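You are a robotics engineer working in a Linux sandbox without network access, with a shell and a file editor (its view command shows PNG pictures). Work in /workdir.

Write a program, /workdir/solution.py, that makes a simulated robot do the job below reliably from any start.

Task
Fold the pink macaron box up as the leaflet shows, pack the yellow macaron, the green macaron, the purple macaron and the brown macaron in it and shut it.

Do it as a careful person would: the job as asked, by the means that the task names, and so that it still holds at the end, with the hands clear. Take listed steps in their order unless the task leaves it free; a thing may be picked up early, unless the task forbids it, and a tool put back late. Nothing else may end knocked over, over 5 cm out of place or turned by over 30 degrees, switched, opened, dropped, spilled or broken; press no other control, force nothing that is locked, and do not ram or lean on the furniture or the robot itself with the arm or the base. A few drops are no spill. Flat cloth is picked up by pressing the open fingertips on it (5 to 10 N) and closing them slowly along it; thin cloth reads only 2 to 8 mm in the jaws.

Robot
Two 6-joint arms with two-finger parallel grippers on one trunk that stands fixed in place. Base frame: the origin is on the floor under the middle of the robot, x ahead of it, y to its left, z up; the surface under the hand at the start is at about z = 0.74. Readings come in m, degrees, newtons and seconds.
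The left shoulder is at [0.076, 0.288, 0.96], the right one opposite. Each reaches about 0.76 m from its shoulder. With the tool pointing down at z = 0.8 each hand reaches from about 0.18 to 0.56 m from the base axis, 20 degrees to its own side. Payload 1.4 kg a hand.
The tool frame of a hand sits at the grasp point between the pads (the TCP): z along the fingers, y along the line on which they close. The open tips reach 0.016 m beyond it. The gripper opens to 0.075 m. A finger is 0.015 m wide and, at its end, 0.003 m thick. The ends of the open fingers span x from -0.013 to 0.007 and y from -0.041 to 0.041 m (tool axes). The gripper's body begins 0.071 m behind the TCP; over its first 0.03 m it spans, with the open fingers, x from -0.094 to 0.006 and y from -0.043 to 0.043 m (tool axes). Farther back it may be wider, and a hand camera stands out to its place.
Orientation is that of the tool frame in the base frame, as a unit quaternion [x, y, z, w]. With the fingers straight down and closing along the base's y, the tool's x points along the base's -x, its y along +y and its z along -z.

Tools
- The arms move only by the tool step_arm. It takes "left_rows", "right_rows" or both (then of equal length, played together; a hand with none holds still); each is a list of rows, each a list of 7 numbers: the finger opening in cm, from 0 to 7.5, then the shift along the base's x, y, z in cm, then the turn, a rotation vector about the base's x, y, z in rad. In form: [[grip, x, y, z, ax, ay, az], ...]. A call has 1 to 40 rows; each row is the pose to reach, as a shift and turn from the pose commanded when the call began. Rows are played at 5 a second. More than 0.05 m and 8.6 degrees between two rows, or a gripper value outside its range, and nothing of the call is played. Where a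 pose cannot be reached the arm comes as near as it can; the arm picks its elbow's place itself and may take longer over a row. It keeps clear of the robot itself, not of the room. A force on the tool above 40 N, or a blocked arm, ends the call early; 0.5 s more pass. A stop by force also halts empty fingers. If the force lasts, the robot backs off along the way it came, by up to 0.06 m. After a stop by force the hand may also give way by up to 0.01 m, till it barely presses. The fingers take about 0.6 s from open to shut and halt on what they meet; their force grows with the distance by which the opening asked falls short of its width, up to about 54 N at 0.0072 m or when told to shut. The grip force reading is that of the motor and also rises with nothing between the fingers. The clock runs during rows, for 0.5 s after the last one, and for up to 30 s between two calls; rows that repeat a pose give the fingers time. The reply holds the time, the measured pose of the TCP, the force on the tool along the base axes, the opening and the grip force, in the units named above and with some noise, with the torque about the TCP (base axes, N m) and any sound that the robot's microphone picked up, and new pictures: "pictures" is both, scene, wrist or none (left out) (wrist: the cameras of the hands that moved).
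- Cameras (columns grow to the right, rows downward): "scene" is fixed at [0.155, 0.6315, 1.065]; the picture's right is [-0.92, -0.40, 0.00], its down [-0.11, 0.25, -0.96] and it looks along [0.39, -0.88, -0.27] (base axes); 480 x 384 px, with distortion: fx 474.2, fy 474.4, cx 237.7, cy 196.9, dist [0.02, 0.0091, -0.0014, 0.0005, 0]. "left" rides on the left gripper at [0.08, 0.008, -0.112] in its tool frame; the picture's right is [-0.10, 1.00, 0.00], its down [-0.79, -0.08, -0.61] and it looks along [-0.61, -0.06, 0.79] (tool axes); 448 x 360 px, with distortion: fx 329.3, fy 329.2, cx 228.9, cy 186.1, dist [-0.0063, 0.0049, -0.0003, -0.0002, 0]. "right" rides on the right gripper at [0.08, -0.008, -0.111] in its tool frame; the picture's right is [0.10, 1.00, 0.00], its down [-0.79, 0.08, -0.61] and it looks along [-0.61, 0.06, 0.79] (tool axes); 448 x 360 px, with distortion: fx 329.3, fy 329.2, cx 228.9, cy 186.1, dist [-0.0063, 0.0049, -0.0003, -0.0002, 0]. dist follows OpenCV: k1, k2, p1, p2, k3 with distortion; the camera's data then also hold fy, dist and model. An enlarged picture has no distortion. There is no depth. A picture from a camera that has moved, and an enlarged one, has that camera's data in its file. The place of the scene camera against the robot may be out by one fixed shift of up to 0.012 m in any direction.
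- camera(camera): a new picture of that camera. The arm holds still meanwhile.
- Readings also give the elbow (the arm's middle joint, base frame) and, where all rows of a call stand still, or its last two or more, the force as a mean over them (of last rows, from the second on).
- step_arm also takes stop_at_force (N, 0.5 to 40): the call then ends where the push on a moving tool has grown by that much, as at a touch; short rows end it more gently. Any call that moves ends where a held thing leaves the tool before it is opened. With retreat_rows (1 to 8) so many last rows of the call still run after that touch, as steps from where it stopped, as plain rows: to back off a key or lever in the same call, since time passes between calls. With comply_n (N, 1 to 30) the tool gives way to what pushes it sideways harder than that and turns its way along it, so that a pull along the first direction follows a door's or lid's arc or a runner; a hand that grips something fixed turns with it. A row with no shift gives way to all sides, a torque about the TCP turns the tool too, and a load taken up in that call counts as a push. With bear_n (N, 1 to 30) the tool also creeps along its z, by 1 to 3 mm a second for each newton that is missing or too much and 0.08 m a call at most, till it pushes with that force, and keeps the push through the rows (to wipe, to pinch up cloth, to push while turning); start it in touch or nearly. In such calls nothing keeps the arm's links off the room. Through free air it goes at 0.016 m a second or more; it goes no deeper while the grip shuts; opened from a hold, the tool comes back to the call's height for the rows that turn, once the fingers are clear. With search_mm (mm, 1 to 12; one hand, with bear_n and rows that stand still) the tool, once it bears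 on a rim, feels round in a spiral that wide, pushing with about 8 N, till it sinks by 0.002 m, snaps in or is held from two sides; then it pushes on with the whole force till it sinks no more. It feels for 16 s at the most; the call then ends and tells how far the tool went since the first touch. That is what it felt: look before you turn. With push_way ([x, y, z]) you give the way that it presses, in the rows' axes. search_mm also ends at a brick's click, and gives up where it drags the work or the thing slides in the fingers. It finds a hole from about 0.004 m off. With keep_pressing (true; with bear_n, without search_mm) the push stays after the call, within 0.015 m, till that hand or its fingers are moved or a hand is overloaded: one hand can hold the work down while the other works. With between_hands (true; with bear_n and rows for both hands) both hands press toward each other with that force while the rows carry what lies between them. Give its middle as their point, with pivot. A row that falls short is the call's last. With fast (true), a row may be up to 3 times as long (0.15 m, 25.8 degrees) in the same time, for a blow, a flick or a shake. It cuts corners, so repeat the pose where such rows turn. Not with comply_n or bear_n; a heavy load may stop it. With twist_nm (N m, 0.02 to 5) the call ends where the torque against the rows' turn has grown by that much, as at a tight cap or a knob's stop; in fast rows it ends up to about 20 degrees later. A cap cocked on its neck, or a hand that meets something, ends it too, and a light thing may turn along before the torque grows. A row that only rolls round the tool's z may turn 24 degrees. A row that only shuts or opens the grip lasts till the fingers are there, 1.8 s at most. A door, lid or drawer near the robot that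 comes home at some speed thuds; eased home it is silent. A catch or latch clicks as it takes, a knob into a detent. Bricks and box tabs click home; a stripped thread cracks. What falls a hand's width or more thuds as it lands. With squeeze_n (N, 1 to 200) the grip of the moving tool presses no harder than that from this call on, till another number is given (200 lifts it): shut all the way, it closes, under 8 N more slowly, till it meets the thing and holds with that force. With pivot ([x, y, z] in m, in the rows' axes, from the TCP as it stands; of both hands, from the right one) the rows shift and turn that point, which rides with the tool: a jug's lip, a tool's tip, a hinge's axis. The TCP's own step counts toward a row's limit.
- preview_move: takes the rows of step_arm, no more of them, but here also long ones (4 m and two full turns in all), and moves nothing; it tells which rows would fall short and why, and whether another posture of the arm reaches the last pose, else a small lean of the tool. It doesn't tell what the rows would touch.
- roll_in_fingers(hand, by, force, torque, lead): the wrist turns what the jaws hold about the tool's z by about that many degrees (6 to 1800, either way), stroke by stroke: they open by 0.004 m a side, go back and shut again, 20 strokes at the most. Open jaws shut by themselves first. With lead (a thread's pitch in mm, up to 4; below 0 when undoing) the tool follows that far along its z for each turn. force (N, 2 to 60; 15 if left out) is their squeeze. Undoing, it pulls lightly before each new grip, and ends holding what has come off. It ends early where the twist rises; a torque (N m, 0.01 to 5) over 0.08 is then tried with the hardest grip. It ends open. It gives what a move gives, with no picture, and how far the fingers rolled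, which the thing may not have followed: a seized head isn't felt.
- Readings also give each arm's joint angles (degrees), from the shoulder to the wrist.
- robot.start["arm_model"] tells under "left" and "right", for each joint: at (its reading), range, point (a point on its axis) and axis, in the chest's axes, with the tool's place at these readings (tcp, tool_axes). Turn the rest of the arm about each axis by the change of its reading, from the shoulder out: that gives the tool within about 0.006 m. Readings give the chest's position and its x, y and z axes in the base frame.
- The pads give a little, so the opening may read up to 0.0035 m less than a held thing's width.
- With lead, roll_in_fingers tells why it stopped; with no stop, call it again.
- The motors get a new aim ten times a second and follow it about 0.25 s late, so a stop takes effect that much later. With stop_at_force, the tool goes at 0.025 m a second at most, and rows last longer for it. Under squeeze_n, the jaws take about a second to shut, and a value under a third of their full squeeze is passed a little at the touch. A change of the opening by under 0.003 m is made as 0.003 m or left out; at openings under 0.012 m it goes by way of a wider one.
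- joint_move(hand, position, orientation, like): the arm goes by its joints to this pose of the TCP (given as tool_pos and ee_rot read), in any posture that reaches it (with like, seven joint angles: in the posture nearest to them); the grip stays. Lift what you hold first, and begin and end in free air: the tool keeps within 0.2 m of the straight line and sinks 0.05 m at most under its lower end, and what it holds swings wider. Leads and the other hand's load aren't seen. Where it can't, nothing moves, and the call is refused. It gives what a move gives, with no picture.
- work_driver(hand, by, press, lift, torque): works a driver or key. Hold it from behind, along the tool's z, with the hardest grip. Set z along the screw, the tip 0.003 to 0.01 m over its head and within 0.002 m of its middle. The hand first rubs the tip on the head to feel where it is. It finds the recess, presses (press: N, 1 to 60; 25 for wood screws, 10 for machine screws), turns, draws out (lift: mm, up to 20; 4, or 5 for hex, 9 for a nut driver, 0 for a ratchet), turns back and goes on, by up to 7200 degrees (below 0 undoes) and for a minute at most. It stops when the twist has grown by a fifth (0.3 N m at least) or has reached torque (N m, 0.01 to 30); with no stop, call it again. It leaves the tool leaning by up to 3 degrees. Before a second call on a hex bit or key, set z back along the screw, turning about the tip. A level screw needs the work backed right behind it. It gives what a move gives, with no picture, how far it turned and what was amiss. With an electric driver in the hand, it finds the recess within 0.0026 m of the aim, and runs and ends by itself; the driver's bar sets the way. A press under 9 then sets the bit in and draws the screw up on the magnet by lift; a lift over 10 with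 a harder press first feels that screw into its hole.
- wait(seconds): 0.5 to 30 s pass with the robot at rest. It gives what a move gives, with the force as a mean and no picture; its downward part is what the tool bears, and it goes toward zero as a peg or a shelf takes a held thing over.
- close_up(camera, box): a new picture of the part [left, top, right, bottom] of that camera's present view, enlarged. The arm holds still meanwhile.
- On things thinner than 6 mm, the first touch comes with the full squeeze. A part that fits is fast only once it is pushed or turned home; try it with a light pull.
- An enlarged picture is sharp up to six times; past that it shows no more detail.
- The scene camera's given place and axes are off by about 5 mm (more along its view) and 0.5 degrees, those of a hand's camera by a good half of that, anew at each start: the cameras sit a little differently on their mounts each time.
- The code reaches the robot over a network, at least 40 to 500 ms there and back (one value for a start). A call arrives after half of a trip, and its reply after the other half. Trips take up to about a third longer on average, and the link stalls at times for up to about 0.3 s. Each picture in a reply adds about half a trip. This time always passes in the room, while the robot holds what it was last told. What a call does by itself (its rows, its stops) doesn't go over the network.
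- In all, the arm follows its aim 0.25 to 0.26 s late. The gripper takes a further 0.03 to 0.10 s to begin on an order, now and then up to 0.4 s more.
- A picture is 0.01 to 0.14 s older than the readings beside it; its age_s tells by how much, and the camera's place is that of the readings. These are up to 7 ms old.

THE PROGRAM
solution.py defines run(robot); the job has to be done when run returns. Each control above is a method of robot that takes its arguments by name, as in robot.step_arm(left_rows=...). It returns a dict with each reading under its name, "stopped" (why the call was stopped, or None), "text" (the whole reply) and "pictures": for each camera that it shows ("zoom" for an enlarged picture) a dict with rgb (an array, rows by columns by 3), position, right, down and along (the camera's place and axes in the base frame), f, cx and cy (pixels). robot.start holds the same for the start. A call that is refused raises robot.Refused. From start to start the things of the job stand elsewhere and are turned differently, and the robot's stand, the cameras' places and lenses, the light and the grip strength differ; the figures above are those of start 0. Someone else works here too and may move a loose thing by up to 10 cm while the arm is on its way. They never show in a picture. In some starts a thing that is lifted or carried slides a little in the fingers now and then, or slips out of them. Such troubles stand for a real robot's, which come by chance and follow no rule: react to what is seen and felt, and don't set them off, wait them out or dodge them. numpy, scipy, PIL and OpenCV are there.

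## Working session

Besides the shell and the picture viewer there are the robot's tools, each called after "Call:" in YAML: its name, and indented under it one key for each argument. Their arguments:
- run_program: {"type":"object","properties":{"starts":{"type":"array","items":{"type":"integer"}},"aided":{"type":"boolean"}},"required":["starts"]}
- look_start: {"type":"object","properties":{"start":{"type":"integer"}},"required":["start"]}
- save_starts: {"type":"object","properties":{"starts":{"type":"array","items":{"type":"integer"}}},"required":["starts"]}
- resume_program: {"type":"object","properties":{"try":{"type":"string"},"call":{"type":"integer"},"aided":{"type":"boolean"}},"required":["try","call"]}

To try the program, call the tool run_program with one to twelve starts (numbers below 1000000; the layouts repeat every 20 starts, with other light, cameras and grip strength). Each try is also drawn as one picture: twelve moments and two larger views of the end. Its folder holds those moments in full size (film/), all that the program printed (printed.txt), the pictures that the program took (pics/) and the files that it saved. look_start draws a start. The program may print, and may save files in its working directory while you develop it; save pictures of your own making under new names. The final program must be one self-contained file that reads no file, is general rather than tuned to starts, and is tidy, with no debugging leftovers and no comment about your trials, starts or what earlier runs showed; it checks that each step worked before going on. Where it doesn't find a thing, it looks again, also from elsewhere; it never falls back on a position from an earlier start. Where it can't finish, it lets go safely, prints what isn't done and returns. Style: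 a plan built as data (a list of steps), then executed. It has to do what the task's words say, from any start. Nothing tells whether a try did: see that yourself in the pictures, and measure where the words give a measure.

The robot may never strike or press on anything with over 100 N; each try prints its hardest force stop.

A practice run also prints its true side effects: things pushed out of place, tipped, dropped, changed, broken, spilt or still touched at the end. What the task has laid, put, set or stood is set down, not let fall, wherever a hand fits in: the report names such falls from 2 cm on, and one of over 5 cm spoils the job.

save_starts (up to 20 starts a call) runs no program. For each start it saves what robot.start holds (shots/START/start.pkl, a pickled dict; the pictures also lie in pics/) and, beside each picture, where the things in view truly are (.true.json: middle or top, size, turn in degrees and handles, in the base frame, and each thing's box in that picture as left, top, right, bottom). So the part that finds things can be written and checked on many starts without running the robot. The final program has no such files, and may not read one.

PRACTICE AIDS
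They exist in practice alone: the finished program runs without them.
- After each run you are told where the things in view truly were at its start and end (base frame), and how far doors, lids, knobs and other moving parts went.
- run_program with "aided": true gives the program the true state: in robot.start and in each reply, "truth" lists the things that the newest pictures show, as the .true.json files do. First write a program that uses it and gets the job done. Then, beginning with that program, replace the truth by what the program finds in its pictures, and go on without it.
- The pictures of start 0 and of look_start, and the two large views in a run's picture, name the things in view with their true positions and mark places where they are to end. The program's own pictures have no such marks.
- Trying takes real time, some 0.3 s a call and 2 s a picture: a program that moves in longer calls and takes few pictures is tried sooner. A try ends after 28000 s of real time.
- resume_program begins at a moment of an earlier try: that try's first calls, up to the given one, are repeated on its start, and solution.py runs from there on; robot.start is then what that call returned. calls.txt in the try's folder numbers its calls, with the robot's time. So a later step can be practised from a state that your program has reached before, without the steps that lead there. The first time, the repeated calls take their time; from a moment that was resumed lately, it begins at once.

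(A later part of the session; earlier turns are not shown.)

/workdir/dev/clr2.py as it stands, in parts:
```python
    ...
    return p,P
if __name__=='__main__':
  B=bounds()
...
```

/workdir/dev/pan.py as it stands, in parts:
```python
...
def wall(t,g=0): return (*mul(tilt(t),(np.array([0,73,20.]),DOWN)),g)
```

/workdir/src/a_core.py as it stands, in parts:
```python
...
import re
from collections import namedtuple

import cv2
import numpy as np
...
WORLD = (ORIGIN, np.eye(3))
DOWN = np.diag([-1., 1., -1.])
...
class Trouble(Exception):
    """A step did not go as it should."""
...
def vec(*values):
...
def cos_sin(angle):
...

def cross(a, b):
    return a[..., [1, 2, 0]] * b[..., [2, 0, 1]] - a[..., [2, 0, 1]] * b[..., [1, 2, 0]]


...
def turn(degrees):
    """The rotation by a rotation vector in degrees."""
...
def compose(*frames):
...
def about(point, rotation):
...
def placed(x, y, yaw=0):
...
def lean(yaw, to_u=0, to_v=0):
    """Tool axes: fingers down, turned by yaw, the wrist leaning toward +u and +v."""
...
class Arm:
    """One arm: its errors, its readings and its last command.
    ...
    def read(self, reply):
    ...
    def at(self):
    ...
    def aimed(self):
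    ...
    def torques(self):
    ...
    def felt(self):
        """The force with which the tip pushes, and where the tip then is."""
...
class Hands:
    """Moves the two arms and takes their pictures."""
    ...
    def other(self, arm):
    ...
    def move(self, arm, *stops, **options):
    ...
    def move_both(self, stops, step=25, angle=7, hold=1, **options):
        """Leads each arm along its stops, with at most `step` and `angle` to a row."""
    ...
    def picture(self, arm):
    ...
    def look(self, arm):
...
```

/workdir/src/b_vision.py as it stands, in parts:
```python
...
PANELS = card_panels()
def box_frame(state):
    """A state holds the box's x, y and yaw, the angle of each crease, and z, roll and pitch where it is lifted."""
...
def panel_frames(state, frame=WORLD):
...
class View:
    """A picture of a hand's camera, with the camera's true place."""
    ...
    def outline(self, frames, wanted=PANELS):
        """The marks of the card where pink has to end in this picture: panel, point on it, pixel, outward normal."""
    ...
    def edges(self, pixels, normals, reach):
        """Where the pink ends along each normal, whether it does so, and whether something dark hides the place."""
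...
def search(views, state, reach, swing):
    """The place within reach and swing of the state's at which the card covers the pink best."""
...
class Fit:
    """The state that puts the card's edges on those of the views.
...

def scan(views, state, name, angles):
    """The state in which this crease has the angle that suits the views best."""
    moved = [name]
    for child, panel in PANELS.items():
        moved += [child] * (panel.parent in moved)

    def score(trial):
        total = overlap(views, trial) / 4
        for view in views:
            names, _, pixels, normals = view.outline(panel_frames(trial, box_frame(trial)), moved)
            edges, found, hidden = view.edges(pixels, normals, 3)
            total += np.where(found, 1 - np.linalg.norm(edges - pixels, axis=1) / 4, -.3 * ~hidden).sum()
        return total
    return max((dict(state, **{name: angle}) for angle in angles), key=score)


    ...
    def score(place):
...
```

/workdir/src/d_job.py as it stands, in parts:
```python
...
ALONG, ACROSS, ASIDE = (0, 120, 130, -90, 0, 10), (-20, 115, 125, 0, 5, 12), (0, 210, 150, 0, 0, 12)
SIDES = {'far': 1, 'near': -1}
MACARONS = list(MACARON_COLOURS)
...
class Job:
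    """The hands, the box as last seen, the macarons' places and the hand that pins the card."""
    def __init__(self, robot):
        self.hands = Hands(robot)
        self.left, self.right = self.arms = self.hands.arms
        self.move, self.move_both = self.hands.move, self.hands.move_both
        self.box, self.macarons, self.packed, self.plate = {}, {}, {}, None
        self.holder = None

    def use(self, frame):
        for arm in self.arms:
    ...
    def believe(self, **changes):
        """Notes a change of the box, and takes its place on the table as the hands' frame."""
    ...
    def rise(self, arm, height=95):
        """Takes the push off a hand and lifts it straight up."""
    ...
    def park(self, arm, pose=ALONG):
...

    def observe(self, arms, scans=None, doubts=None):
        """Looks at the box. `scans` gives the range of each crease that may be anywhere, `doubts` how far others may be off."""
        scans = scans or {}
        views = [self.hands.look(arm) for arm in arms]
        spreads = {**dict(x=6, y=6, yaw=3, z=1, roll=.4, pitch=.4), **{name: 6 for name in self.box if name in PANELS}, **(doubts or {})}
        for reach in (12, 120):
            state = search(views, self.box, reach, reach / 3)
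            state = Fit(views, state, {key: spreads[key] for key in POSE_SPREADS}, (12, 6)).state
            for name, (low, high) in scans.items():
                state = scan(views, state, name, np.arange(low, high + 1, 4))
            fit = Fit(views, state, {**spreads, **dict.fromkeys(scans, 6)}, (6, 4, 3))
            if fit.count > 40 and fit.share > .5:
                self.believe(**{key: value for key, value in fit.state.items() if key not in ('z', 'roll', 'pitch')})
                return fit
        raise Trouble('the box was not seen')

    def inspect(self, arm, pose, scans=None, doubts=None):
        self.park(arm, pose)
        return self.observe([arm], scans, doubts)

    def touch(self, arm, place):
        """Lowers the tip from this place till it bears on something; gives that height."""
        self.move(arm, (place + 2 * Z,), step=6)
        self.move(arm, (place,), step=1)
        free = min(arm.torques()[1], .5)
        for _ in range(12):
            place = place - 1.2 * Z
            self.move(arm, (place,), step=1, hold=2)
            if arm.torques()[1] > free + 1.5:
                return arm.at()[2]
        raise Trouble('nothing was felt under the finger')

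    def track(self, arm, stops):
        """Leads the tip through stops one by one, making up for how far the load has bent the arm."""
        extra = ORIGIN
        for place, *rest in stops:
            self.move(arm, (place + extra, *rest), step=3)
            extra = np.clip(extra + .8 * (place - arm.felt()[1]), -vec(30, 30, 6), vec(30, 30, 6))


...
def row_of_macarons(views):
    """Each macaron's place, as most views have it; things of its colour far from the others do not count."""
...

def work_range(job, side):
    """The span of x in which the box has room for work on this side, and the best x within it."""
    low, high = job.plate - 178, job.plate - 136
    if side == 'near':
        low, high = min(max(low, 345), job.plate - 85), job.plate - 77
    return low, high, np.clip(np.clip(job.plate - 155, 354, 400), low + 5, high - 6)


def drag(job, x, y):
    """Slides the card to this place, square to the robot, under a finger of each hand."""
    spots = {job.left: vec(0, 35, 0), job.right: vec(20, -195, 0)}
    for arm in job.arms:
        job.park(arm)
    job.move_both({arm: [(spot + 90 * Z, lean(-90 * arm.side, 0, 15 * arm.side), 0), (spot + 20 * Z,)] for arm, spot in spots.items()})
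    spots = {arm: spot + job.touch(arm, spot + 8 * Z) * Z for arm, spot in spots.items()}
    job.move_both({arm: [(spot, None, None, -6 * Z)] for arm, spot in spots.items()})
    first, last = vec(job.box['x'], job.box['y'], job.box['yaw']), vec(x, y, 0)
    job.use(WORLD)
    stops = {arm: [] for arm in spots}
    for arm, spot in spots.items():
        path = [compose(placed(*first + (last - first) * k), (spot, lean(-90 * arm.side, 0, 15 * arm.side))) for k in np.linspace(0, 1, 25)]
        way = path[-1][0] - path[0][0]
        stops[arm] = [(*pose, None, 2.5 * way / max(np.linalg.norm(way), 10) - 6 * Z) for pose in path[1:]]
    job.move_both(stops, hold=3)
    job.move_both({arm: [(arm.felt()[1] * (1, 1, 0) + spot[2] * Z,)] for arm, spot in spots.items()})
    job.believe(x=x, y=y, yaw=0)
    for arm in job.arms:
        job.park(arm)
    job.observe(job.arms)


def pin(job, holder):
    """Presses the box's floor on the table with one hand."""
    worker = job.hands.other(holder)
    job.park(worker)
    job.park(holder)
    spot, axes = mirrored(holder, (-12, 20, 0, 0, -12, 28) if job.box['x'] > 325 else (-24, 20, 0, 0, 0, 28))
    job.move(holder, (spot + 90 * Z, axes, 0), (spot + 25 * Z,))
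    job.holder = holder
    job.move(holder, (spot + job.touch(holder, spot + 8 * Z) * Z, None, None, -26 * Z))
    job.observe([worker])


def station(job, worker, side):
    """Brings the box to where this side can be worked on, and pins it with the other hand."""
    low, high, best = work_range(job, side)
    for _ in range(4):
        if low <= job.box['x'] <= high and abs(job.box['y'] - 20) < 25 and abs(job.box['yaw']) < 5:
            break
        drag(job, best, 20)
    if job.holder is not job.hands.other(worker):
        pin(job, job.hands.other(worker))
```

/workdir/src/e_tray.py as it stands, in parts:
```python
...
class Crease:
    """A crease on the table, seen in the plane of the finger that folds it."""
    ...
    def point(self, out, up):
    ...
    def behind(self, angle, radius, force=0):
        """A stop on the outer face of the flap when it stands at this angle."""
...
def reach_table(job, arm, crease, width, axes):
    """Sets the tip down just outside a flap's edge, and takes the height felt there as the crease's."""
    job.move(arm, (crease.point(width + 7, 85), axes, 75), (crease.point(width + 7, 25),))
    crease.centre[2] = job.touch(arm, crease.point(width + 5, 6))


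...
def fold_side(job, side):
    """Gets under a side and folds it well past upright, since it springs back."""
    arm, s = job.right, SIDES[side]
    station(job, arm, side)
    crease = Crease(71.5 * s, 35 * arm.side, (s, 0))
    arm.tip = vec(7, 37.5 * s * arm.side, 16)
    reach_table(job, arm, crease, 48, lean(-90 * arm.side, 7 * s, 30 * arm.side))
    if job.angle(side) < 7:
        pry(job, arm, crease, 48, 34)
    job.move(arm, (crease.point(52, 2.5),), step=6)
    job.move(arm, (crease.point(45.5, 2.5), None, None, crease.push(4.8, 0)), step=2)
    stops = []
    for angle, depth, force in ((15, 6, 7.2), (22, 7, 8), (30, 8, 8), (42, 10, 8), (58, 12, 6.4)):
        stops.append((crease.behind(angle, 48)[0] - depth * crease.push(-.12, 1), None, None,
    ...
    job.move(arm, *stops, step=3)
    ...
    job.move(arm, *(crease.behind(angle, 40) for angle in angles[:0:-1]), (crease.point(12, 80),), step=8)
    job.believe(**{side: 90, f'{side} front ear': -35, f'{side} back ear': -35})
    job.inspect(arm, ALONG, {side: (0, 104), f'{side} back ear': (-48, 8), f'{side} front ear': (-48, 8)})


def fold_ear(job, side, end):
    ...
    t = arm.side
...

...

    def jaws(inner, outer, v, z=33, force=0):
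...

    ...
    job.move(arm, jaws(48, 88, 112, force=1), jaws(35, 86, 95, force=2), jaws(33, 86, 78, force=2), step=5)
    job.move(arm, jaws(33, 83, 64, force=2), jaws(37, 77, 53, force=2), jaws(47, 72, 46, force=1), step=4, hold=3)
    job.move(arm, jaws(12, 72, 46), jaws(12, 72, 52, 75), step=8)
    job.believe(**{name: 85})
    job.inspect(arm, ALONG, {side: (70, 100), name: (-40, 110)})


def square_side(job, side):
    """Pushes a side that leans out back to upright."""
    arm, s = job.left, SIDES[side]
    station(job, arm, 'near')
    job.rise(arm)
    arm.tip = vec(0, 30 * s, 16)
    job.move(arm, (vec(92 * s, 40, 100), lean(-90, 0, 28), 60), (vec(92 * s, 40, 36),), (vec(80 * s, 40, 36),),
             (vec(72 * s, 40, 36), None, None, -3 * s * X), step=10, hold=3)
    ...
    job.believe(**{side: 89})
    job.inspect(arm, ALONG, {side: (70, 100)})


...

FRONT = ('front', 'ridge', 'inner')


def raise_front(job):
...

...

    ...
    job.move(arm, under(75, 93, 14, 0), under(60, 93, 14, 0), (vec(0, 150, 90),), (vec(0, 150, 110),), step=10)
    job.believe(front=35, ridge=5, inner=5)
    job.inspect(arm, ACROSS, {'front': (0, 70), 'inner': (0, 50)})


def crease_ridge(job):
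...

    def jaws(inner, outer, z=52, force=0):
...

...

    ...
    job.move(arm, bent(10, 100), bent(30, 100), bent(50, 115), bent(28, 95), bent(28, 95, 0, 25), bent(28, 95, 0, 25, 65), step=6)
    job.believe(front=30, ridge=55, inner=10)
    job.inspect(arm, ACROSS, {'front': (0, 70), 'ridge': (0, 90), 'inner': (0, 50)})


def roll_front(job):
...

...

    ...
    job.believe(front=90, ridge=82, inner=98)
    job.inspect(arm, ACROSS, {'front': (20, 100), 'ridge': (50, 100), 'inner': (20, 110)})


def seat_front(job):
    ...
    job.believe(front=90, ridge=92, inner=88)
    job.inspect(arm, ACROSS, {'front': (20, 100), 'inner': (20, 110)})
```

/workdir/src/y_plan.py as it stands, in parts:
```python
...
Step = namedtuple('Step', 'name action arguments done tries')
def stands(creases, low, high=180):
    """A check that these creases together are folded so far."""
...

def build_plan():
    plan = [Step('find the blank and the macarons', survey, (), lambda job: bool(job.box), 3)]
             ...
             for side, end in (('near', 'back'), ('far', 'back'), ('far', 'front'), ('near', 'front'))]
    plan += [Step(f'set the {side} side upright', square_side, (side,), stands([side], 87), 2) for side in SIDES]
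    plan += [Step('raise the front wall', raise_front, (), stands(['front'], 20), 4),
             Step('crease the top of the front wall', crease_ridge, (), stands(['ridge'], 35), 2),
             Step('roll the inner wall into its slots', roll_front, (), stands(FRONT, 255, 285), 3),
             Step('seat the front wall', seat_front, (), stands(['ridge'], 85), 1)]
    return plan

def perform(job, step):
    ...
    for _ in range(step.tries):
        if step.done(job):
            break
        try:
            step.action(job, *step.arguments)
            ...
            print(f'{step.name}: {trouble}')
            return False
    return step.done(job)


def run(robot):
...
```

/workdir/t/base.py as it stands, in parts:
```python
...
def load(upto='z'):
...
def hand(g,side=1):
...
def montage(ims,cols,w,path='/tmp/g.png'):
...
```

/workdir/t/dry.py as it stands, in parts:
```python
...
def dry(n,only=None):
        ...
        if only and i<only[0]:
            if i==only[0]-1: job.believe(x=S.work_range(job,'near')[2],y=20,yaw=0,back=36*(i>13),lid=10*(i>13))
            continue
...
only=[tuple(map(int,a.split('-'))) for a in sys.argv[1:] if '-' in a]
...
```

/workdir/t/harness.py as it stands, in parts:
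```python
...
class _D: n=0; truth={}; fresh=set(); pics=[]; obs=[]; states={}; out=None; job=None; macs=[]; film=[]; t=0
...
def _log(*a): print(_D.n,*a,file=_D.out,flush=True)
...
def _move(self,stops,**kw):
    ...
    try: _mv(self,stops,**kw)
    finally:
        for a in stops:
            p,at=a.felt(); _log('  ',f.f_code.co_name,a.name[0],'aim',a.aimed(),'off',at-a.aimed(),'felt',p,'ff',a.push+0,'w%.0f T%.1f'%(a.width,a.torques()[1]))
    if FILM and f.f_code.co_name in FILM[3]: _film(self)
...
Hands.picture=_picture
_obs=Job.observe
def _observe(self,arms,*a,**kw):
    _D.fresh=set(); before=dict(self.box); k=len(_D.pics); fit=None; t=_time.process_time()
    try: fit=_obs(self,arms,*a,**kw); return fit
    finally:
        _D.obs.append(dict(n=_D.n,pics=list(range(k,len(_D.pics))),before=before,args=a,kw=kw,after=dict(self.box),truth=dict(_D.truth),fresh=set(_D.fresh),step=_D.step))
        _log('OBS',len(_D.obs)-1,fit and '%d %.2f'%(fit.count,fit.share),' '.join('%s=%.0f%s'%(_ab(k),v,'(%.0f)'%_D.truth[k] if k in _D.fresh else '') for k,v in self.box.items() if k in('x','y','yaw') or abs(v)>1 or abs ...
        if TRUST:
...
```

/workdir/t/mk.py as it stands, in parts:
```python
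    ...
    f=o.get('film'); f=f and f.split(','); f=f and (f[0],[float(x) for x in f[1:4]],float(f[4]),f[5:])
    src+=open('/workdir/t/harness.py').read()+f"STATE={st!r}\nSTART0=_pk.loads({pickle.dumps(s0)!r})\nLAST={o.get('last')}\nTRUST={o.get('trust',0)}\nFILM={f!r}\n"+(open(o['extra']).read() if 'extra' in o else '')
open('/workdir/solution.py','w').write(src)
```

```bash
cd /workdir; python3 - <<'E'
s=open('src/b_vision.py').read()
a=s.index('def scan('); b=s.index('    def score(trial):')
s=s[:a]+'''def grid(ranges, step=5):
    """All ways in which creases can stand within their ranges."""
    return [dict(zip(ranges, angles)) for angles in product(*(range(low, high + 1, step) for low, high in ranges.values()))]


def scan(views, state, choices):
    """The state with that choice of crease angles which suits the views best."""
    moved = []
    for name, panel in PANELS.items():
        moved += [name] * (name in choices[0] or panel.parent in moved)

'''+s[b:]
s=s.replace("return max((dict(state, **{name: angle}) for angle in angles), key=score)","return max((dict(state, **choice) for choice in choices), key=score)")
open('src/b_vision.py','w').write(s)
s=open('src/a_core.py').read()
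s=s.replace("import namedtuple\n","import namedtuple\nfrom itertools import product\n")
open('src/a_core.py','w').write(s)
s=open('src/d_job.py').read()
a=s.index('    def observe('); b=s.index('    def inspect(')
s=s[:a]+'''    def observe(self, arms, *scans):
        """Looks at the box. Each scan lists choices for creases that may stand far from where they are believed to."""
        views = [self.hands.look(arm) for arm in arms]
        for reach in (0, 20, 120):
            state = search(views, self.box, reach, reach / 3) if reach else self.box
            for _ in range(2):
                for choices in scans:
                    state = scan(views, state, choices)
                spreads = {**dict.fromkeys(state, 5), **dict(x=6, y=6, yaw=3, z=1, roll=.4, pitch=.4)}
                fit = Fit(views, state, spreads, (10, 6, 4, 3))
                state = {key: value for key, value in fit.state.items() if key not in ('z', 'roll', 'pitch')}
            if fit.count > 40 and fit.share > .6:
                return self.believe(**state)
        raise Trouble('the box was not seen')

'''+s[b:]
s=s.replace("def inspect(self, arm, pose, scans=None, doubts=None):","def inspect(self, arm, pose, *scans):").replace("return self.observe([arm], scans, doubts)","self.observe([arm], *scans)")
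s=s.replace("""        free = min(arm.torques()[1], .5)
""","").replace("> free + 1.5:","> 1.6:")
s=s.replace("""            extra = np.clip(extra + .8 * (place - arm.felt()[1]), -vec(30, 30, 6), vec(30, 30, 6))""","""            push, reached = arm.felt()
            if np.linalg.norm(push) < 18:
                extra = np.clip(extra + .8 * (place - reached), -vec(30, 30, 10), vec(30, 30, 10))""")
a=s.index('def work_range('); b=s.index('def pin(')
s=s[:a]+'''def work_range(job, side):
    """The span of x in which the box has room for work on this side, and the best x within it."""
    if side == 'far':
        low, high = job.plate - 230, min(job.plate - 136, 372)
    else:
        low, high = min(max(job.plate - 176, 345), job.plate - 88), job.plate - 77
    return low, high, min(max(357, low + 8), high - 6)


def drag(job, x, y):
    """Slides the card to this place, square to the robot, under a finger of each hand."""
    spots = {job.left: (vec(0, 35, 3), lean(-90, 0, 15)), job.right: (vec(20, -195, 3), lean(90, 0, -15))}
    for arm in job.arms:
        job.park(arm)
    job.move_both({arm: [(spot + 90 * Z, axes, 0), (spot + 15 * Z,)] for arm, (spot, axes) in spots.items()})
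    for arm, (spot, _) in spots.items():
        spot[2] = job.touch(arm, spot + 2.5 * Z)
    job.move_both({arm: [(spot, None, None, -5 * Z)] for arm, (spot, _) in spots.items()})
    for arm, (spot, _) in spots.items():
        spot[:2] = arm.felt()[1][:2]
    first, last = vec(job.box['x'], job.box['y'], job.box['yaw']), vec(x, y, 0)
    job.use(WORLD)
    paths = {arm: [compose(placed(*first + (last - first) * k), spot) for k in np.linspace(0, 1, 20)] for arm, spot in spots.items()}
    pushes = {arm: 2.8 * unit(path[-1][0] - path[0][0], 10) - 5 * Z for arm, path in paths.items()}
    job.move_both({arm: [(*pose, None, pushes[arm]) for pose in path[1:]] for arm, path in paths.items()}, hold=3)
    for _ in range(4):
        misses = {arm: (path[-1][0] - arm.felt()[1]) * (1, 1, 0) for arm, path in paths.items()}
        if max(map(np.linalg.norm, misses.values())) < 3:
            break
        job.move_both({arm: [(arm.aimed() + miss + np.clip(-5 - arm.felt()[0][2], -2, 8) / 8 * Z, None, None, pushes[arm])]
                       for arm, miss in misses.items()}, step=4, hold=2)
    job.move_both({arm: [(vec(*arm.felt()[1][:2], spot[2]),)] for arm, (spot, _) in spots.items()})
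    job.believe(x=x, y=y, yaw=0)
    for arm in job.arms:
        job.park(arm)
    job.observe(job.arms)


'''+s[b:]
s=s.replace("job.touch(holder, spot + 8 * Z)","job.touch(holder, spot + 5.5 * Z)").replace("abs(job.box['yaw']) < 5","abs(job.box['yaw']) < 7")
open('src/d_job.py','w').write(s)
s=open('src/a_core.py').read()
s=s.replace("def cross(a, b):","def unit(vector, least=1e-9):\n    return vector / max(np.linalg.norm(vector), least)\n\n\ndef cross(a, b):")
open('src/a_core.py','w').write(s)
s=open('src/e_tray.py').read()
s=s.replace("crease.point(width + 5, 6))","crease.point(width + 5, 3.5))")
s=s.replace("{side: (0, 104), f'{side} back ear': (-48, 8), f'{side} front ear': (-48, 8)})","[{side: angle, f'{side} front ear': ears, f'{side} back ear': ears}\n                             for angle in range(0, 101, 5) for ears in ((0, -10, -20, -30, -40) if angle > 70 else (0,))])")
s=s.replace("    job.believe(**{side: 90, f'{side} front ear': -35, f'{side} back ear': -35})\n","    job.believe(**{side: 90})\n")
s=s.replace("{side: (70, 100), name: (-40, 110)})","grid({name: (-40, 110)}))").replace("{side: (70, 100)})","grid({side: (75, 95)}))")
s=s.replace("jaws(47, 72, 46, force=1), step=4, hold=3)","jaws(47, 72, 46, force=1), step=4)\n    job.move(arm, jaws(61, 72, 46), hold=3)")
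s=s.replace("front=35, ridge=5, inner=5","front=25, ridge=30, inner=0").replace("{'front': (0, 70), 'inner': (0, 50)})","grid(dict(front=(0, 56), ridge=(0, 64)), 8))")
s=s.replace("front=30, ridge=55, inner=10","front=16, ridge=55").replace("{'front': (0, 70), 'ridge': (0, 90), 'inner': (0, 50)})","grid(dict(front=(0, 56), ridge=(8, 72)), 8))")
s=s.replace("{'front': (20, 100), 'ridge': (50, 100), 'inner': (20, 110)})","FRONT_CHOICES)").replace("{'front': (20, 100), 'inner': (20, 110)})","FRONT_CHOICES)")
s=s.replace("FRONT = ('front', 'ridge', 'inner')\n","FRONT = ('front', 'ridge', 'inner')\nFRONT_CHOICES = grid(dict(front=(15, 65), ridge=(55, 65), inner=(10, 70)), 10) + [dict(front=90, ridge=r, inner=180 - r) for r in (76, 84, 92)]\n")
open('src/e_tray.py','w').write(s)
s=open('src/y_plan.py').read()
l="    plan += [Step(f'set the {side} side upright', square_side, (side,), stands([side], 87), 2) for side in SIDES]\n"
s=s.replace(l,"").replace("stands(['ridge'], 35), 2),\n             Step('roll","stands(['ridge'], 45), 2)]\n"+l+"    plan += [Step('roll")
open('src/y_plan.py','w').write(s)
s=open('t/harness.py').read()
s=s.replace("_obs=Job.observe\n","_obs=Job.observe\n_fi=Fit.__init__\ndef _fit(self,*a,**k): _fi(self,*a,**k); _D.fit=self\nFit.__init__=_fit\n").replace("try: fit=_obs(self,arms,*a,**kw); return fit","try: return _obs(self,arms,*a,**kw)").replace("    finally:\n        _D.obs.append","    finally:\n        fit=_D.fit; _D.obs.append")
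s=s.replace("for k,v in self.box.items() if k in('x','y','yaw') or abs(v)>1 or abs(_D.truth.get(k,0))>1)","for k,v in self.box.items() if k in('x','y','yaw') or abs(v-before.get(k,0))>2.5 or k in _D.fresh and abs(_D.truth[k]-v)>2.5)")
open('t/harness.py','w').write(s)
E
cat > t/ob.py <<'E'
"ob.py RUN:idx[:scan expr] .. : redo observations offline, draw to /tmp/g.png"
from base import *
import cv2,time
S=load(); ims=[]; cache={}
fi=S.Fit.__init__; last=[None]
def f(self,*a,**k): fi(self,*a,**k); last[0]=self
S.Fit.__init__=f
def draw(v,state):
    im=v.picture['rgb'].copy(); names,local,px,nm=v.outline(S.panel_frames(state,S.box_frame(state))); ed,found,hid=v.edges(px,nm,3)
    im=cv2.resize(im,None,fx=2,fy=2)
    for p,f,h in zip(px,found,hid): cv2.circle(im,tuple(np.round(p*2+.5).astype(int).tolist()),1,(0,255,0) if f else (0,0,255) if h else (255,0,0),-1)
    return im
def setup(run):
    if run not in cache: cache[run]=pickle.load(open(f'/workdir/runs/{run}/log.pkl','rb'))
    D=cache[run]; job=S.Job(types.SimpleNamespace(start=D['start']))
    for a in job.arms: vars(a).update(D['arms'][a.name])
    return D,job
if __name__=='__main__':
  for arg in sys.argv[1:]:
    run,i,*ex=arg.split(':',2); D,job=setup(run); o=D['obs'][int(i)]; job.box=dict(o['before'])
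    P={D['pics'][k]['arm']:D['pics'][k] for k in o['pics']}; arms=[a for a in job.arms if a.name in P]; job.hands.look=lambda a:S.View(a,P[a.name]); t=time.time()
    try: job.observe(arms,*(eval(ex[0],vars(S)) if ex else o['args']))
    except S.Trouble as e: print(e)
    F=last[0]; print(arg[:20],F.count,'%.2f'%F.share,' '.join('%s=%.0f(%.0f)'%(k,v,o['truth'].get(k,0)) for k,v in F.state.items()),'%.1fs'%(time.time()-t))
    ims+=[draw(job.hands.look(a),F.state) for a in arms]
  montage(ims,min(len(ims),3),560 if len(ims)>2 else 760)
E
cd t; python3 ob.py "066_start25:11:[grid(dict(front=(0, 56), ridge=(0, 64)), 8)]" "066_start25:12:[grid(dict(front=(0, 56), ridge=(8, 72)), 8)]" "066_start28:12:[[{'far':a,'far front ear':e,'far back ear':e} for a in range(0,101,5) for e in ((0,-10,-20,-30,-40) if a>70 else (0,))]]"
```

```text
066_start25:11:[grid 185.0 0.97 x=352(336) y=17(10) yaw=4(3) far=81(81) far front ear=76(75) far back ear=78(77) near=84(84) near front ear=80(79) near back ear=77(77) front=27(25) ridge=30(32) inner=-0(1) z=1(0) roll=0(0) pitch=-0(0) 0.8s
066_start25:12:[grid 168.0 0.98 x=351(336) y=15(11) yaw=4(3) far=78(80) far front ear=75(75) far back ear=77(77) near=85(82) near front ear=80(79) near back ear=77(77) front=19(16) ridge=46(53) inner=4(1) z=1(0) roll=0(0) pitch=-0(0) 0.8s
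066_start28:12:[[{'f 137.0 0.87 x=397(392) y=19(6) yaw=-8(-9) far=84(84) far front ear=-10(-10) far back ear=-9(-10) z=0(0) roll=0(0) pitch=-0(0) 0.4s
```

View /tmp/g.png

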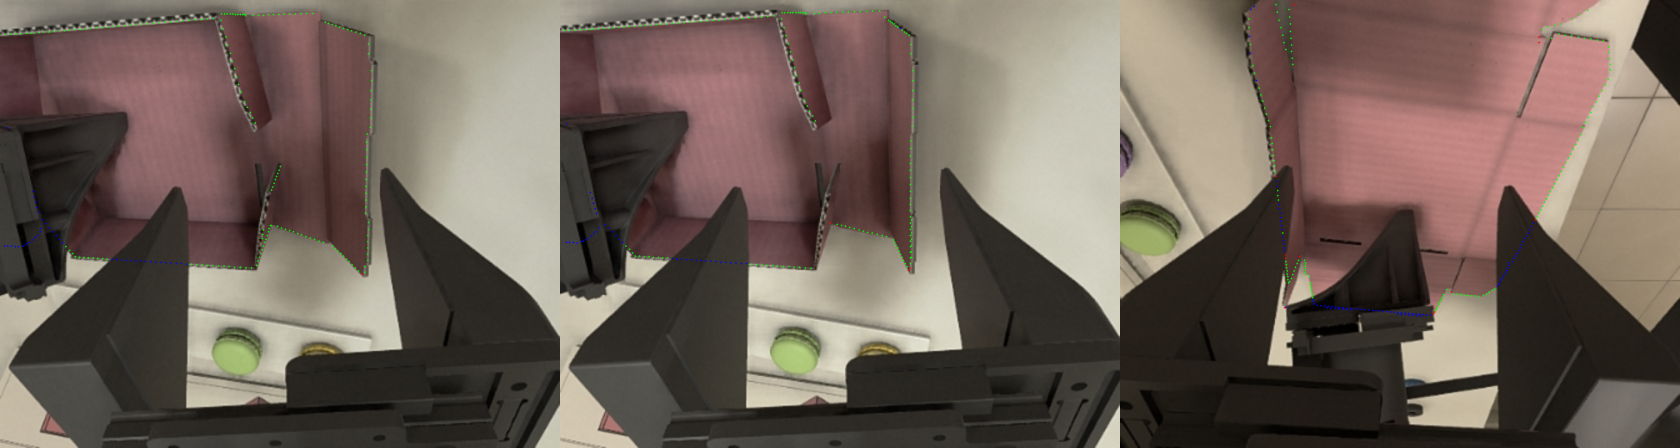

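```bash
cd /workdir; cat > src/f_lid.py <<'E'


# ---------------------------------------------------------------- the back wall and the lid

END_ON = np.array([[-1., 0, 0], [0, 0, 1], [0, 1, 0]])
BEHIND = (-60, 300, 190, 0, 0, 40)
LID_CHOICES = grid(dict(back=(0, 48), lid=(0, 30)), 6)


def tipped(angle):
    """The box's frame when it is tipped forward over its front edge."""
    origin, axes = about(78 * Y, turn(-angle * X))
    return origin + min(angle, 3) * Z, axes


def wall_grip(tilt, opening=0, z=20):
    return *compose(tipped(tilt), (vec(0, 73, z), DOWN)), opening


def on_panel(name, angles, u, v, opening, tilt=0, roll=0, up=0):
    """A stop with the fingers on both faces of a panel, pointing toward the box."""
    return *compose(panel_frames(angles, tipped(tilt))[name], (vec(u, v, 1.5 + up), END_ON @ turn(roll * Z))), opening


def under_lid(back, lid, slope, along=15, gap=0, force=0, tilt=0):
    """A stop with the shut fingers, at this slope, against the lid's outer face."""
    place, axes = compose(panel_frames(dict(back=back, lid=lid), tipped(tilt))['lid'], (vec(0, -124.7 - along, -2.5 - gap), np.eye(3)))
    return place, turn(-20 * cos_sin(slope)[0] * Z) @ lean(0, 0, slope - 90), 0, force * axes[:, 2]


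def take_box(job, z=20):
    """Takes the double front wall in the left hand."""
    if job.carrying:
        return
    job.inspect(job.left, ACROSS)
    job.move(job.left, (vec(0, 73, 85), DOWN, 36))
    job.move(job.left, wall_grip(0, 36, z), wall_grip(0, 0, z), step=15, hold=4, squeeze_n=35)
    job.carrying = True
    if not 4 < job.left.width < 14:
        raise Trouble('the front wall is not in the fingers')


def carry_box(job, y, yaw=0, z=20, x=340):
    job.move(job.left, wall_grip(3, 0, z))
    job.believe(x=np.clip(x, job.plate - 215, job.plate - 112), y=y, yaw=yaw)
    job.move(job.left, wall_grip(3, 0, z), wall_grip(0, 0, z), step=15)


def release_box(job):
    place = job.left.aimed()
    job.move(job.left, (place, None, 26), hold=2, squeeze_n=200)
    job.carrying = False
    job.rise(job.left)


def raise_back(job, y):
    """Tips the box forward, gets a finger under the back wall's top and folds the wall up as the box comes down."""
    left, right = job.arms
    job.park(right, BEHIND)
    take_box(job)
    carry_box(job, y)
    job.move(right, (vec(0, -360, 130), lean(0, 0, -30), 0), (vec(0, -350, 60), lean(0, 0, -55)))
    job.move(left, *map(wall_grip, (3, 14, 28, 42)))
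    job.move(right, under_lid(0, 0, 20, 100, 80, tilt=42), under_lid(0, 0, 14, gap=15, tilt=42))
    way = ((0, 3, 14, 42), (8, 8, 14, 31), (18, 10, 14, 20), (28, 10, 14, 10), (40, 10, 15, -2))
    job.move_both({right: [under_lid(back, lid, slope, force=min(back / 4, 3.5), tilt=tilt) for back, lid, slope, tilt in way],
                   left: [wall_grip(tilt) for *_, tilt in way]}, step=50, angle=12)
    job.move(right, *(under_lid(back, 10, slope, force=3.8) for back, slope in ((55, 20), (72, 28), (90, 35))), step=6)
    job.move_both({right: [under_lid(72, 10, 28), under_lid(55, 10, 20), under_lid(42, 10, 15), under_lid(36, 10, 15, 50, 22)],
                   left: [wall_grip(0)]}, step=8)
    job.believe(back=36, lid=10)
    job.move(right, under_lid(36, 10, 20, 100, 65), under_lid(36, 10, 35, 220, 50))
    job.inspect(right, BEHIND, LID_CHOICES)


def bend_wing(job, side):
    """Takes a wing of the raised lid between the fingers and rolls it round its crease."""
    arm, s, name = job.right, SIDES[side], f'{side} wing'
    take_box(job)
    tilt, roll, first = (0, 0, 0) if side == 'far' else (12, -180, 45)
    carry_box(job, *((90, 0) if side == 'far' else (100, -10)))
    job.move(job.left, wall_grip(tilt))

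    def wing(angle, v=-232, opening=0):
        return on_panel(name, {**job.box, name: angle}, 86 * s, v, opening, tilt, roll)

    def beyond(u, roll):
        return on_panel('lid', job.box, u, -345, 70, tilt, roll)

    way = [beyond(0, 0)] + ([] if side == 'far' else [beyond(0, -45), beyond(-40, -90)])
    job.move(arm, *way)
    job.move(arm, wing(first, -335, 70), wing(first, opening=70), wing(first), step=20, hold=3)
    job.move(arm, *map(wing, range(130, first, -10)[::-1]))
    job.move(arm, *map(wing, range(120, 69, -10)), wing(70, opening=20), wing(70, -335, 20), step=15)
    job.move(arm, *way[::-1][:2])
    job.move(job.left, wall_grip(0))
    job.believe(**{name: 68})
    job.inspect(arm, BEHIND, grid({name: (0, 90)}))


def bend_flap(job):
    """Takes the tuck flap between the fingers and bends it over while laying the lid down."""
    arm = job.right
    take_box(job)
    carry_box(job, 60, x=320)
    back, lid = job.angle('back'), job.angle('lid')

    def flap(angle, lowered=1, opening=0, v=-278):
        return on_panel('flap', dict(back=back + (4 - back) * lowered, lid=lid * (1 - lowered), flap=angle), -20, v, opening)

    job.move(arm, flap(0, 0, 70, -345))
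    job.move(arm, flap(0, 0, 70), flap(0, 0), step=15, hold=3)
    job.move(arm, *(flap(7 * k, k / 10) for k in range(1, 11)), *map(flap, range(75, 131, 5)))
    job.move(arm, *map(flap, range(120, 69, -10)), flap(70, 1, 30), flap(70, 1, 30, -330))
    job.believe(back=16, lid=4, flap=67)
    job.inspect(arm, BEHIND, grid(dict(back=(0, 36), lid=(0, 12)), 6), grid(dict(flap=(0, 90))))


def pin_lid(job):
    """Presses the lid flat on the table with the left hand, which lifts the box's front a little."""
    arm = job.left
    if job.carrying:
        release_box(job)
    job.park(job.right, OVER_LID)
    job.move(arm, (vec(-12, -120, 110), lean(0, -12, 28), 0), (vec(-12, -163, 45),))
    job.move(arm, (vec(-12, -163, 14),), step=5)
    job.holder = arm
    job.move(arm, (vec(-12, -163, job.touch(arm, vec(-12, -163, 7))), None, None, -24 * Z))
    job.believe(back=7, lid=0)
    job.observe([job.right], TRAY_TILTS)


OVER_LID = (0, 290, 130, -90, 0, 20)
TRAY_TILTS = [dict(roll=angle, back=angle, z=76.5 * cos_sin(angle)[1]) for angle in (0, 3, 6, 9, 12)]


def press_wing(job, side):
    """Folds a wing flat on the pinned lid, so that it springs back to upright only."""
    arm, s, name = job.right, SIDES[side], f'{side} wing'
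    if job.holder is None:
        pin_lid(job)
    crease = Crease(67.2 * s, -220, (s, 0))
    arm.tip = vec(7, -37.5 * s, 16)
    job.move(arm, (crease.point(30, 75), lean(90, 7 * s, -30), 75), (crease.point(30, 28),))
    job.track(arm, [crease.behind(angle, 31, force) for angle, force in
                    ((70, 0), (90, 2.5), (110, 4.5), (130, 6), (145, 7), (158, 8), (168, 10), (174, 13))])
    job.move(arm, *(crease.behind(angle, 33) for angle in (165, 145, 120, 95)), (crease.point(12, 76),), step=8)
    job.believe(**{name: 96})
    job.inspect(arm, OVER_LID, TRAY_TILTS, grid({name: (0, 110)}))


def unpin_lid(job):
    job.park(job.right, BEHIND)
    place = job.left.aimed()
    job.move(job.left, (place,), (place + 3 * Z,), (place + vec(0, 15, 40),), (vec(0, -100, 110),), step=12)
    job.holder = None
    job.believe(back=14, lid=3)
    job.park(job.left, ACROSS)
    job.observe(job.arms, grid(dict(back=(0, 36), lid=(0, 12)), 6))


def shut_lid(job):
    """Pushes the lid down with one hand while a leaning finger of the other guides the flap in behind the front wall."""
    left, right = job.arms

    def horn(angle, out=0, force=0):
        c, s = cos_sin(angle)
        opening = 9.8 * c + 21.2 * s + 2.5
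        return vec(0, 78 - opening / 2 * c + out * s, 30 + opening / 2 * s + out * c), lean(0, 0, angle), opening, -force * Y

    def lid(angle, slope, force=0, forward=0, back=90, gap=0):
        place, axes, opening, push = under_lid(back, angle, slope, 48, gap, force)
        return place, axes, opening, push + forward * Y

    job.park(right, BEHIND)
    take_box(job, 30)
    carry_box(job, 100, z=30)
    job.move(right, under_lid(36, 10, 35, 220, 50), under_lid(36, 10, 20, 100, 65))
    job.move(right, lid(10, 15, back=36, gap=12), step=15)
    job.move(right, lid(10, 15, back=38), lid(13, 20, 1.5, back=55), lid(16, 28, 2.5, back=72), lid(19, 35, 3, back=88), step=6)
    job.move(right, lid(26, 40, 4.5), step=4)
    job.move(left, *(horn(angle, force=2) for angle in (0, 12, 25, 38, 50)), angle=4)
    job.move(right, lid(42, 48, 4.5), lid(55, 54, 4.5), lid(68, 58, 5), step=3)
    for leaning, angle, force, forward in ((40, 68, 6, 0), (30, 68, 7, 1), (20, 70, 8, 1), (16, 76, 10, 1), (20, 80, 11, 1)):
        job.move_both({left: [horn(leaning)], right: [lid(angle, 60, force, forward)]}, step=2, angle=3, hold=2)
    job.move_both({left: [horn(28), horn(28, 10), horn(28, 60)], right: [lid(82, 62, 8, 2)]}, step=6, squeeze_n=200)
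    job.carrying = False
    job.move(right, lid(86, 65, 9, 2), lid(90, 65, 12, 2), step=3, hold=3)
    job.move(right, lid(90, 65), lid(90, 65, gap=60), step=3)
    job.believe(back=89, lid=91, flap=87)
    job.park(right, ASIDE)
    job.park(left, ACROSS)
    job.observe(job.arms, grid(dict(back=(50, 90), lid=(40, 90)), 10))
E
cat > src/g_pack.py <<'E'


# ---------------------------------------------------------------- the macarons

SLOTS = [vec(u, v, 3) for u in (27, -27) for v in (-30, 26)]
PEEK = (-5, 40, 130, 0, 10, 8)


def in_box(job, place):
    origin, axes = box_frame(job.box)
    return (place - origin) @ axes


def look_inside(job, arm):
    """Notes which macarons lie in the box, and where."""
    job.park(arm, PEEK)
    view, = job.observe([arm])
    job.packed = {}
    for colour in MACARONS:
        for _, place in find_macarons(view, colour, 3):
            if abs(in_box(job, place)[:2]).max() < 55:
                job.packed.setdefault(colour, in_box(job, place))


def seek_macaron(job, colour):
    """Looks for a macaron from both sides."""
    views = []
    for arm in job.arms:
        job.use(WORLD)
        for pose in ((job.plate - 130, 150, 200, 0, 0, 25), (job.plate - 130, 150, 200, 25, 0, 25)):
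            job.park(arm, pose)
            views.append(job.hands.look(arm))
        job.believe()
        job.park(arm, ASIDE)
    place = row_of_macarons(views).get(colour)
    if place is None:
        raise Trouble(f'the {colour} macaron was not seen')
    job.macarons[colour] = place


def hover_over(job, arm, colour, axes):
    """Brings the open fingers just over a macaron, looking again on the way; gives its place."""
    place = job.macarons[colour]
    job.move(arm, (vec(*place[:2], 110) - 40 * X, axes, 70), step=40)
    for height in (70, 36, 36, 36):
        job.move(arm, (place - height * axes[:, 2] + 6.5 * Z,), hold=2)
        found = [seen for _, seen in find_macarons(job.hands.look(arm), colour) if np.linalg.norm(seen - place) < 130]
        if not found:
            break
        moved, place = np.linalg.norm(found[0] - place), found[0]
        if height == 36 and moved < 5:
            return place
        if moved > 15:
            job.rise(arm, 70)
    del job.macarons[colour]
    raise Trouble(f'the {colour} macaron is not where it was')


def pack_macaron(job, colour):
    """Takes a macaron gently by its rim and sets it down in the freest corner of the box."""
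    if job.carrying:
        release_box(job)
    if colour not in job.macarons:
        seek_macaron(job, colour)
    place = job.macarons[colour]
    arm = job.left if place[1] > 10 else job.right
    job.park(job.hands.other(arm), ASIDE)
    look_inside(job, arm)
    if colour in job.packed:
        return
    leaning = np.interp(np.linalg.norm((place - arm.chain.points[0])[:2]), [460, 600], [16, 36])
    job.use(WORLD)
    place = hover_over(job, arm, colour, lean(0, -leaning))
    job.steer(arm, place + 30 * Z)
    job.steer(arm, place + 6.5 * Z)
    job.move(arm, (None, None, 0), hold=8, squeeze_n=3)
    del job.macarons[colour]
    if not 38 < arm.width < 52:
        job.move(arm, (None, None, 70), squeeze_n=200)
        raise Trouble(f'the {colour} macaron is not in the fingers')
    opening = arm.width + 8
    job.move(arm, (vec(*place[:2], 62),), step=12, hold=0)
    job.believe()
    slot = max(SLOTS, key=lambda slot: min([50] + [np.linalg.norm(slot - other) for other in job.packed.values()]) // 10)
    job.move(arm, (vec(*slot[:2], 62), lean(0, -max(leaning - 8, 16))), step=20)
    job.steer(arm, slot + 40 * Z)
    job.steer(arm, slot + 8.5 * Z)
    job.move(arm, (None, None, opening), hold=3)
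    job.move(arm, (vec(*slot[:2], 60),), step=10)
    job.move(arm, (None, None, 75), squeeze_n=200)
    look_inside(job, arm)
E
python3 - <<'E'
s=open('src/d_job.py').read()
s=s.replace("        self.holder = None\n\n    def use","        self.holder, self.carrying = None, False\n\n    def use")
s=s.replace("                return self.believe(**state)\n","                self.believe(**state)\n                return views\n")
s=s.replace("    def touch(self, arm, place):",'''    def steer(self, arm, place):
        """Leads the tip to a place in free air, and makes up for how far friction leaves it short."""
        self.move(arm, (place,), step=6, hold=2)
        for _ in range(2):
            miss = place - arm.at()
            if np.linalg.norm(miss) < 2:
                break
            self.move(arm, (arm.aimed() + np.clip(.7 * miss, -4, 4),), hold=2)

    def touch(self, arm, place):''')
open('src/d_job.py','w').write(s)
s=open('src/e_tray.py').read()
s=s.replace("    arm, s = job.left, SIDES[side]\n    station(job, arm, 'near')\n","    arm, s = job.left, SIDES[side]\n    if job.angle(side) > 87:\n        return\n    station(job, arm, 'near')\n")
open('src/e_tray.py','w').write(s)
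s=open('src/y_plan.py').read()
s=s.replace("stands([side], 87), 2)","stands([side], 85), 2)").replace("stands(['ridge'], 45)","stands(['ridge', 'inner'], 42)").replace("stands(['front'], 20)","stands(FRONT, 35)")
s=s.replace("""stands(['ridge'], 85), 1)]
""","""stands(FRONT, 255, 285), 1),
             Step('raise the back wall', raise_back, (100,), stands(['back'], 26), 3)]
    plan += [Step(f'bend the {side} wing of the lid', bend_wing, (side,), stands([f'{side} wing'], 50), 3) for side in SIDES]
    plan += [Step('bend the tuck flap', bend_flap, (), stands(['flap'], 55), 2)]
    plan += [Step(f'crease the {side} wing', press_wing, (side,), stands([f'{side} wing'], 88), 3) for side in SIDES]
    plan += [Step('let the lid go', unpin_lid, (), stands(FRONT, 255, 285), 1),
             Step('raise the back wall again', raise_back, (30,), stands(['back'], 26), 3)]
    plan += [Step(f'pack the {colour} macaron', pack_macaron, (colour,), holds(colour), 4) for colour in MACARONS]
    plan += [Step('shut the lid', shut_lid, (), lambda job: job.angle('back') > 82 and job.angle('back', 'lid') > 175, 1)]
""").replace("def build_plan():","""def holds(colour):
    return lambda job: colour in job.packed


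def build_plan():""").replace("""        if step.done(job):
            break
        try:""","        try:").replace("""            return False
    return step.done(job)""","""            return False
        if step.done(job):
            return True
    return False""")
open('src/y_plan.py','w').write(s)
s=open('t/harness.py').read()
s=s.replace("'off',at-a.aimed(),'felt',p,","'off',(at if a.push.any() else a.at())-a.aimed(),'felt',p.round(),")
s=s.replace("_AK=(","""_fm=find_macarons
def find_macarons(view,colour,*a):
    r=_fm(view,colour,*a)
    if r and _D.job.box: _log('   mac',colour,*['%.2f %s'%(s,p[:2]) for s,p in r[:2]],'true',min(_D.macs,key=lambda m:np.linalg.norm(m-r[0][1]),default=None))
    return r
_AK=(""")
open('t/harness.py','w').write(s)
E
cat > t/dry_extra.py <<'E'
S.Job.observe=lambda self,arms,*k:[None]
def fm(view,colour,h=6):
    return ([(1,job.macarons[colour])] if colour in job.macarons else []) if h==6 else [(1,S.compose(S.box_frame(job.box),(S.SLOTS[S.MACARONS.index(colour)],np.eye(3)))[0])]*(colour not in job.macarons)
S.find_macarons=fm; S.Hands.look=lambda *a:None
_r=getattr(S.Arm,'read0',S.Arm.read); S.Arm.read0=_r
def rd(a,r):
    _r(a,r)
    import sys; f=sys._getframe()
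    while f:
        if f.f_code.co_name in('pack_macaron','take_box') and a.width<1: a.width=46 if f.f_code.co_name[0]=='p' else 9
        f=f.f_back
S.Arm.read=rd
E
cd t; sed -i 's/back=36\*(i>13),lid=10\*(i>13)/back=36*(i>12),lid=10*(i>12)/' dry.py; (python3 dry.py 2 8 13-30 & python3 dry.py 7 16 13-30; wait) 2>&1 | tail -12
```

```text
LAYOUT 7 (323, 26, 2, 484) calls 205 | 13 raise_back J4r=-7@raise_back:10 lowr=1@raise_back:10 | 18 press_wing elbowr=3@press_wing:7 | 20 raise_back lowr=-1@raise_back:10 J4r=3@raise_back:10 | 23 pack_macaron leafr=-3@steer:2 | 24 pack_macaron leafr=-3@steer:2 | 25 shut_lid J4r=1@shut_lid:17
LAYOUT 16 (229, 154, 5, 436) calls 205 | 13 raise_back elbowr=-3@raise_back:8 J4r=-21@raise_back:10 platr=-14@raise_back:13 lowr=1@raise_back:10 | 17 press_wing platl=-20@pin_lid:9 | 18 press_wing platl=-20@press_wing:7 elbowr=-3@press_wing:7 platr=-7@press_wing:7 | 19 unpin_lid platl=-20@rise:4 | 20 raise_back elbowr=-5@raise_back:8 platr=-14@raise_back:10 J4r=-12@raise_back:10 lowr=0@raise_back:10 | 21 pack_macaron leafl=-3@steer:2 | 22 pack_macaron leafl=-3@steer:2 | 23 pack_macaron leafl=-1@steer:2 platl=-20@steer:2 | 24 pack_macaron leafr=-4@steer:2 platr=-20@steer:2 | 25 shut_lid platr=-14@shut_lid:18 elbowr=0@shut_lid:17 J4r=-15@shut_lid:17
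LAYOUT 2 (332, -8, 7, 538) calls 205 | 13 raise_back J4r=-6@raise_back:10 lowr=1@raise_back:10 | 18 press_wing elbowr=3@press_wing:7 | 20 raise_back lowr=-1@raise_back:10 J4r=4@raise_back:10 | 25 shut_lid J4r=1@shut_lid:17
LAYOUT 8 (381, 69, -34, 595) calls 205 | 13 raise_back J4r=-5@raise_back:10 lowr=1@raise_back:10 | 20 raise_back lowr=-1@raise_back:10 | 23 pack_macaron platr=3@pack_macaron:29 | 25 shut_lid J4r=3@shut_lid:17
```

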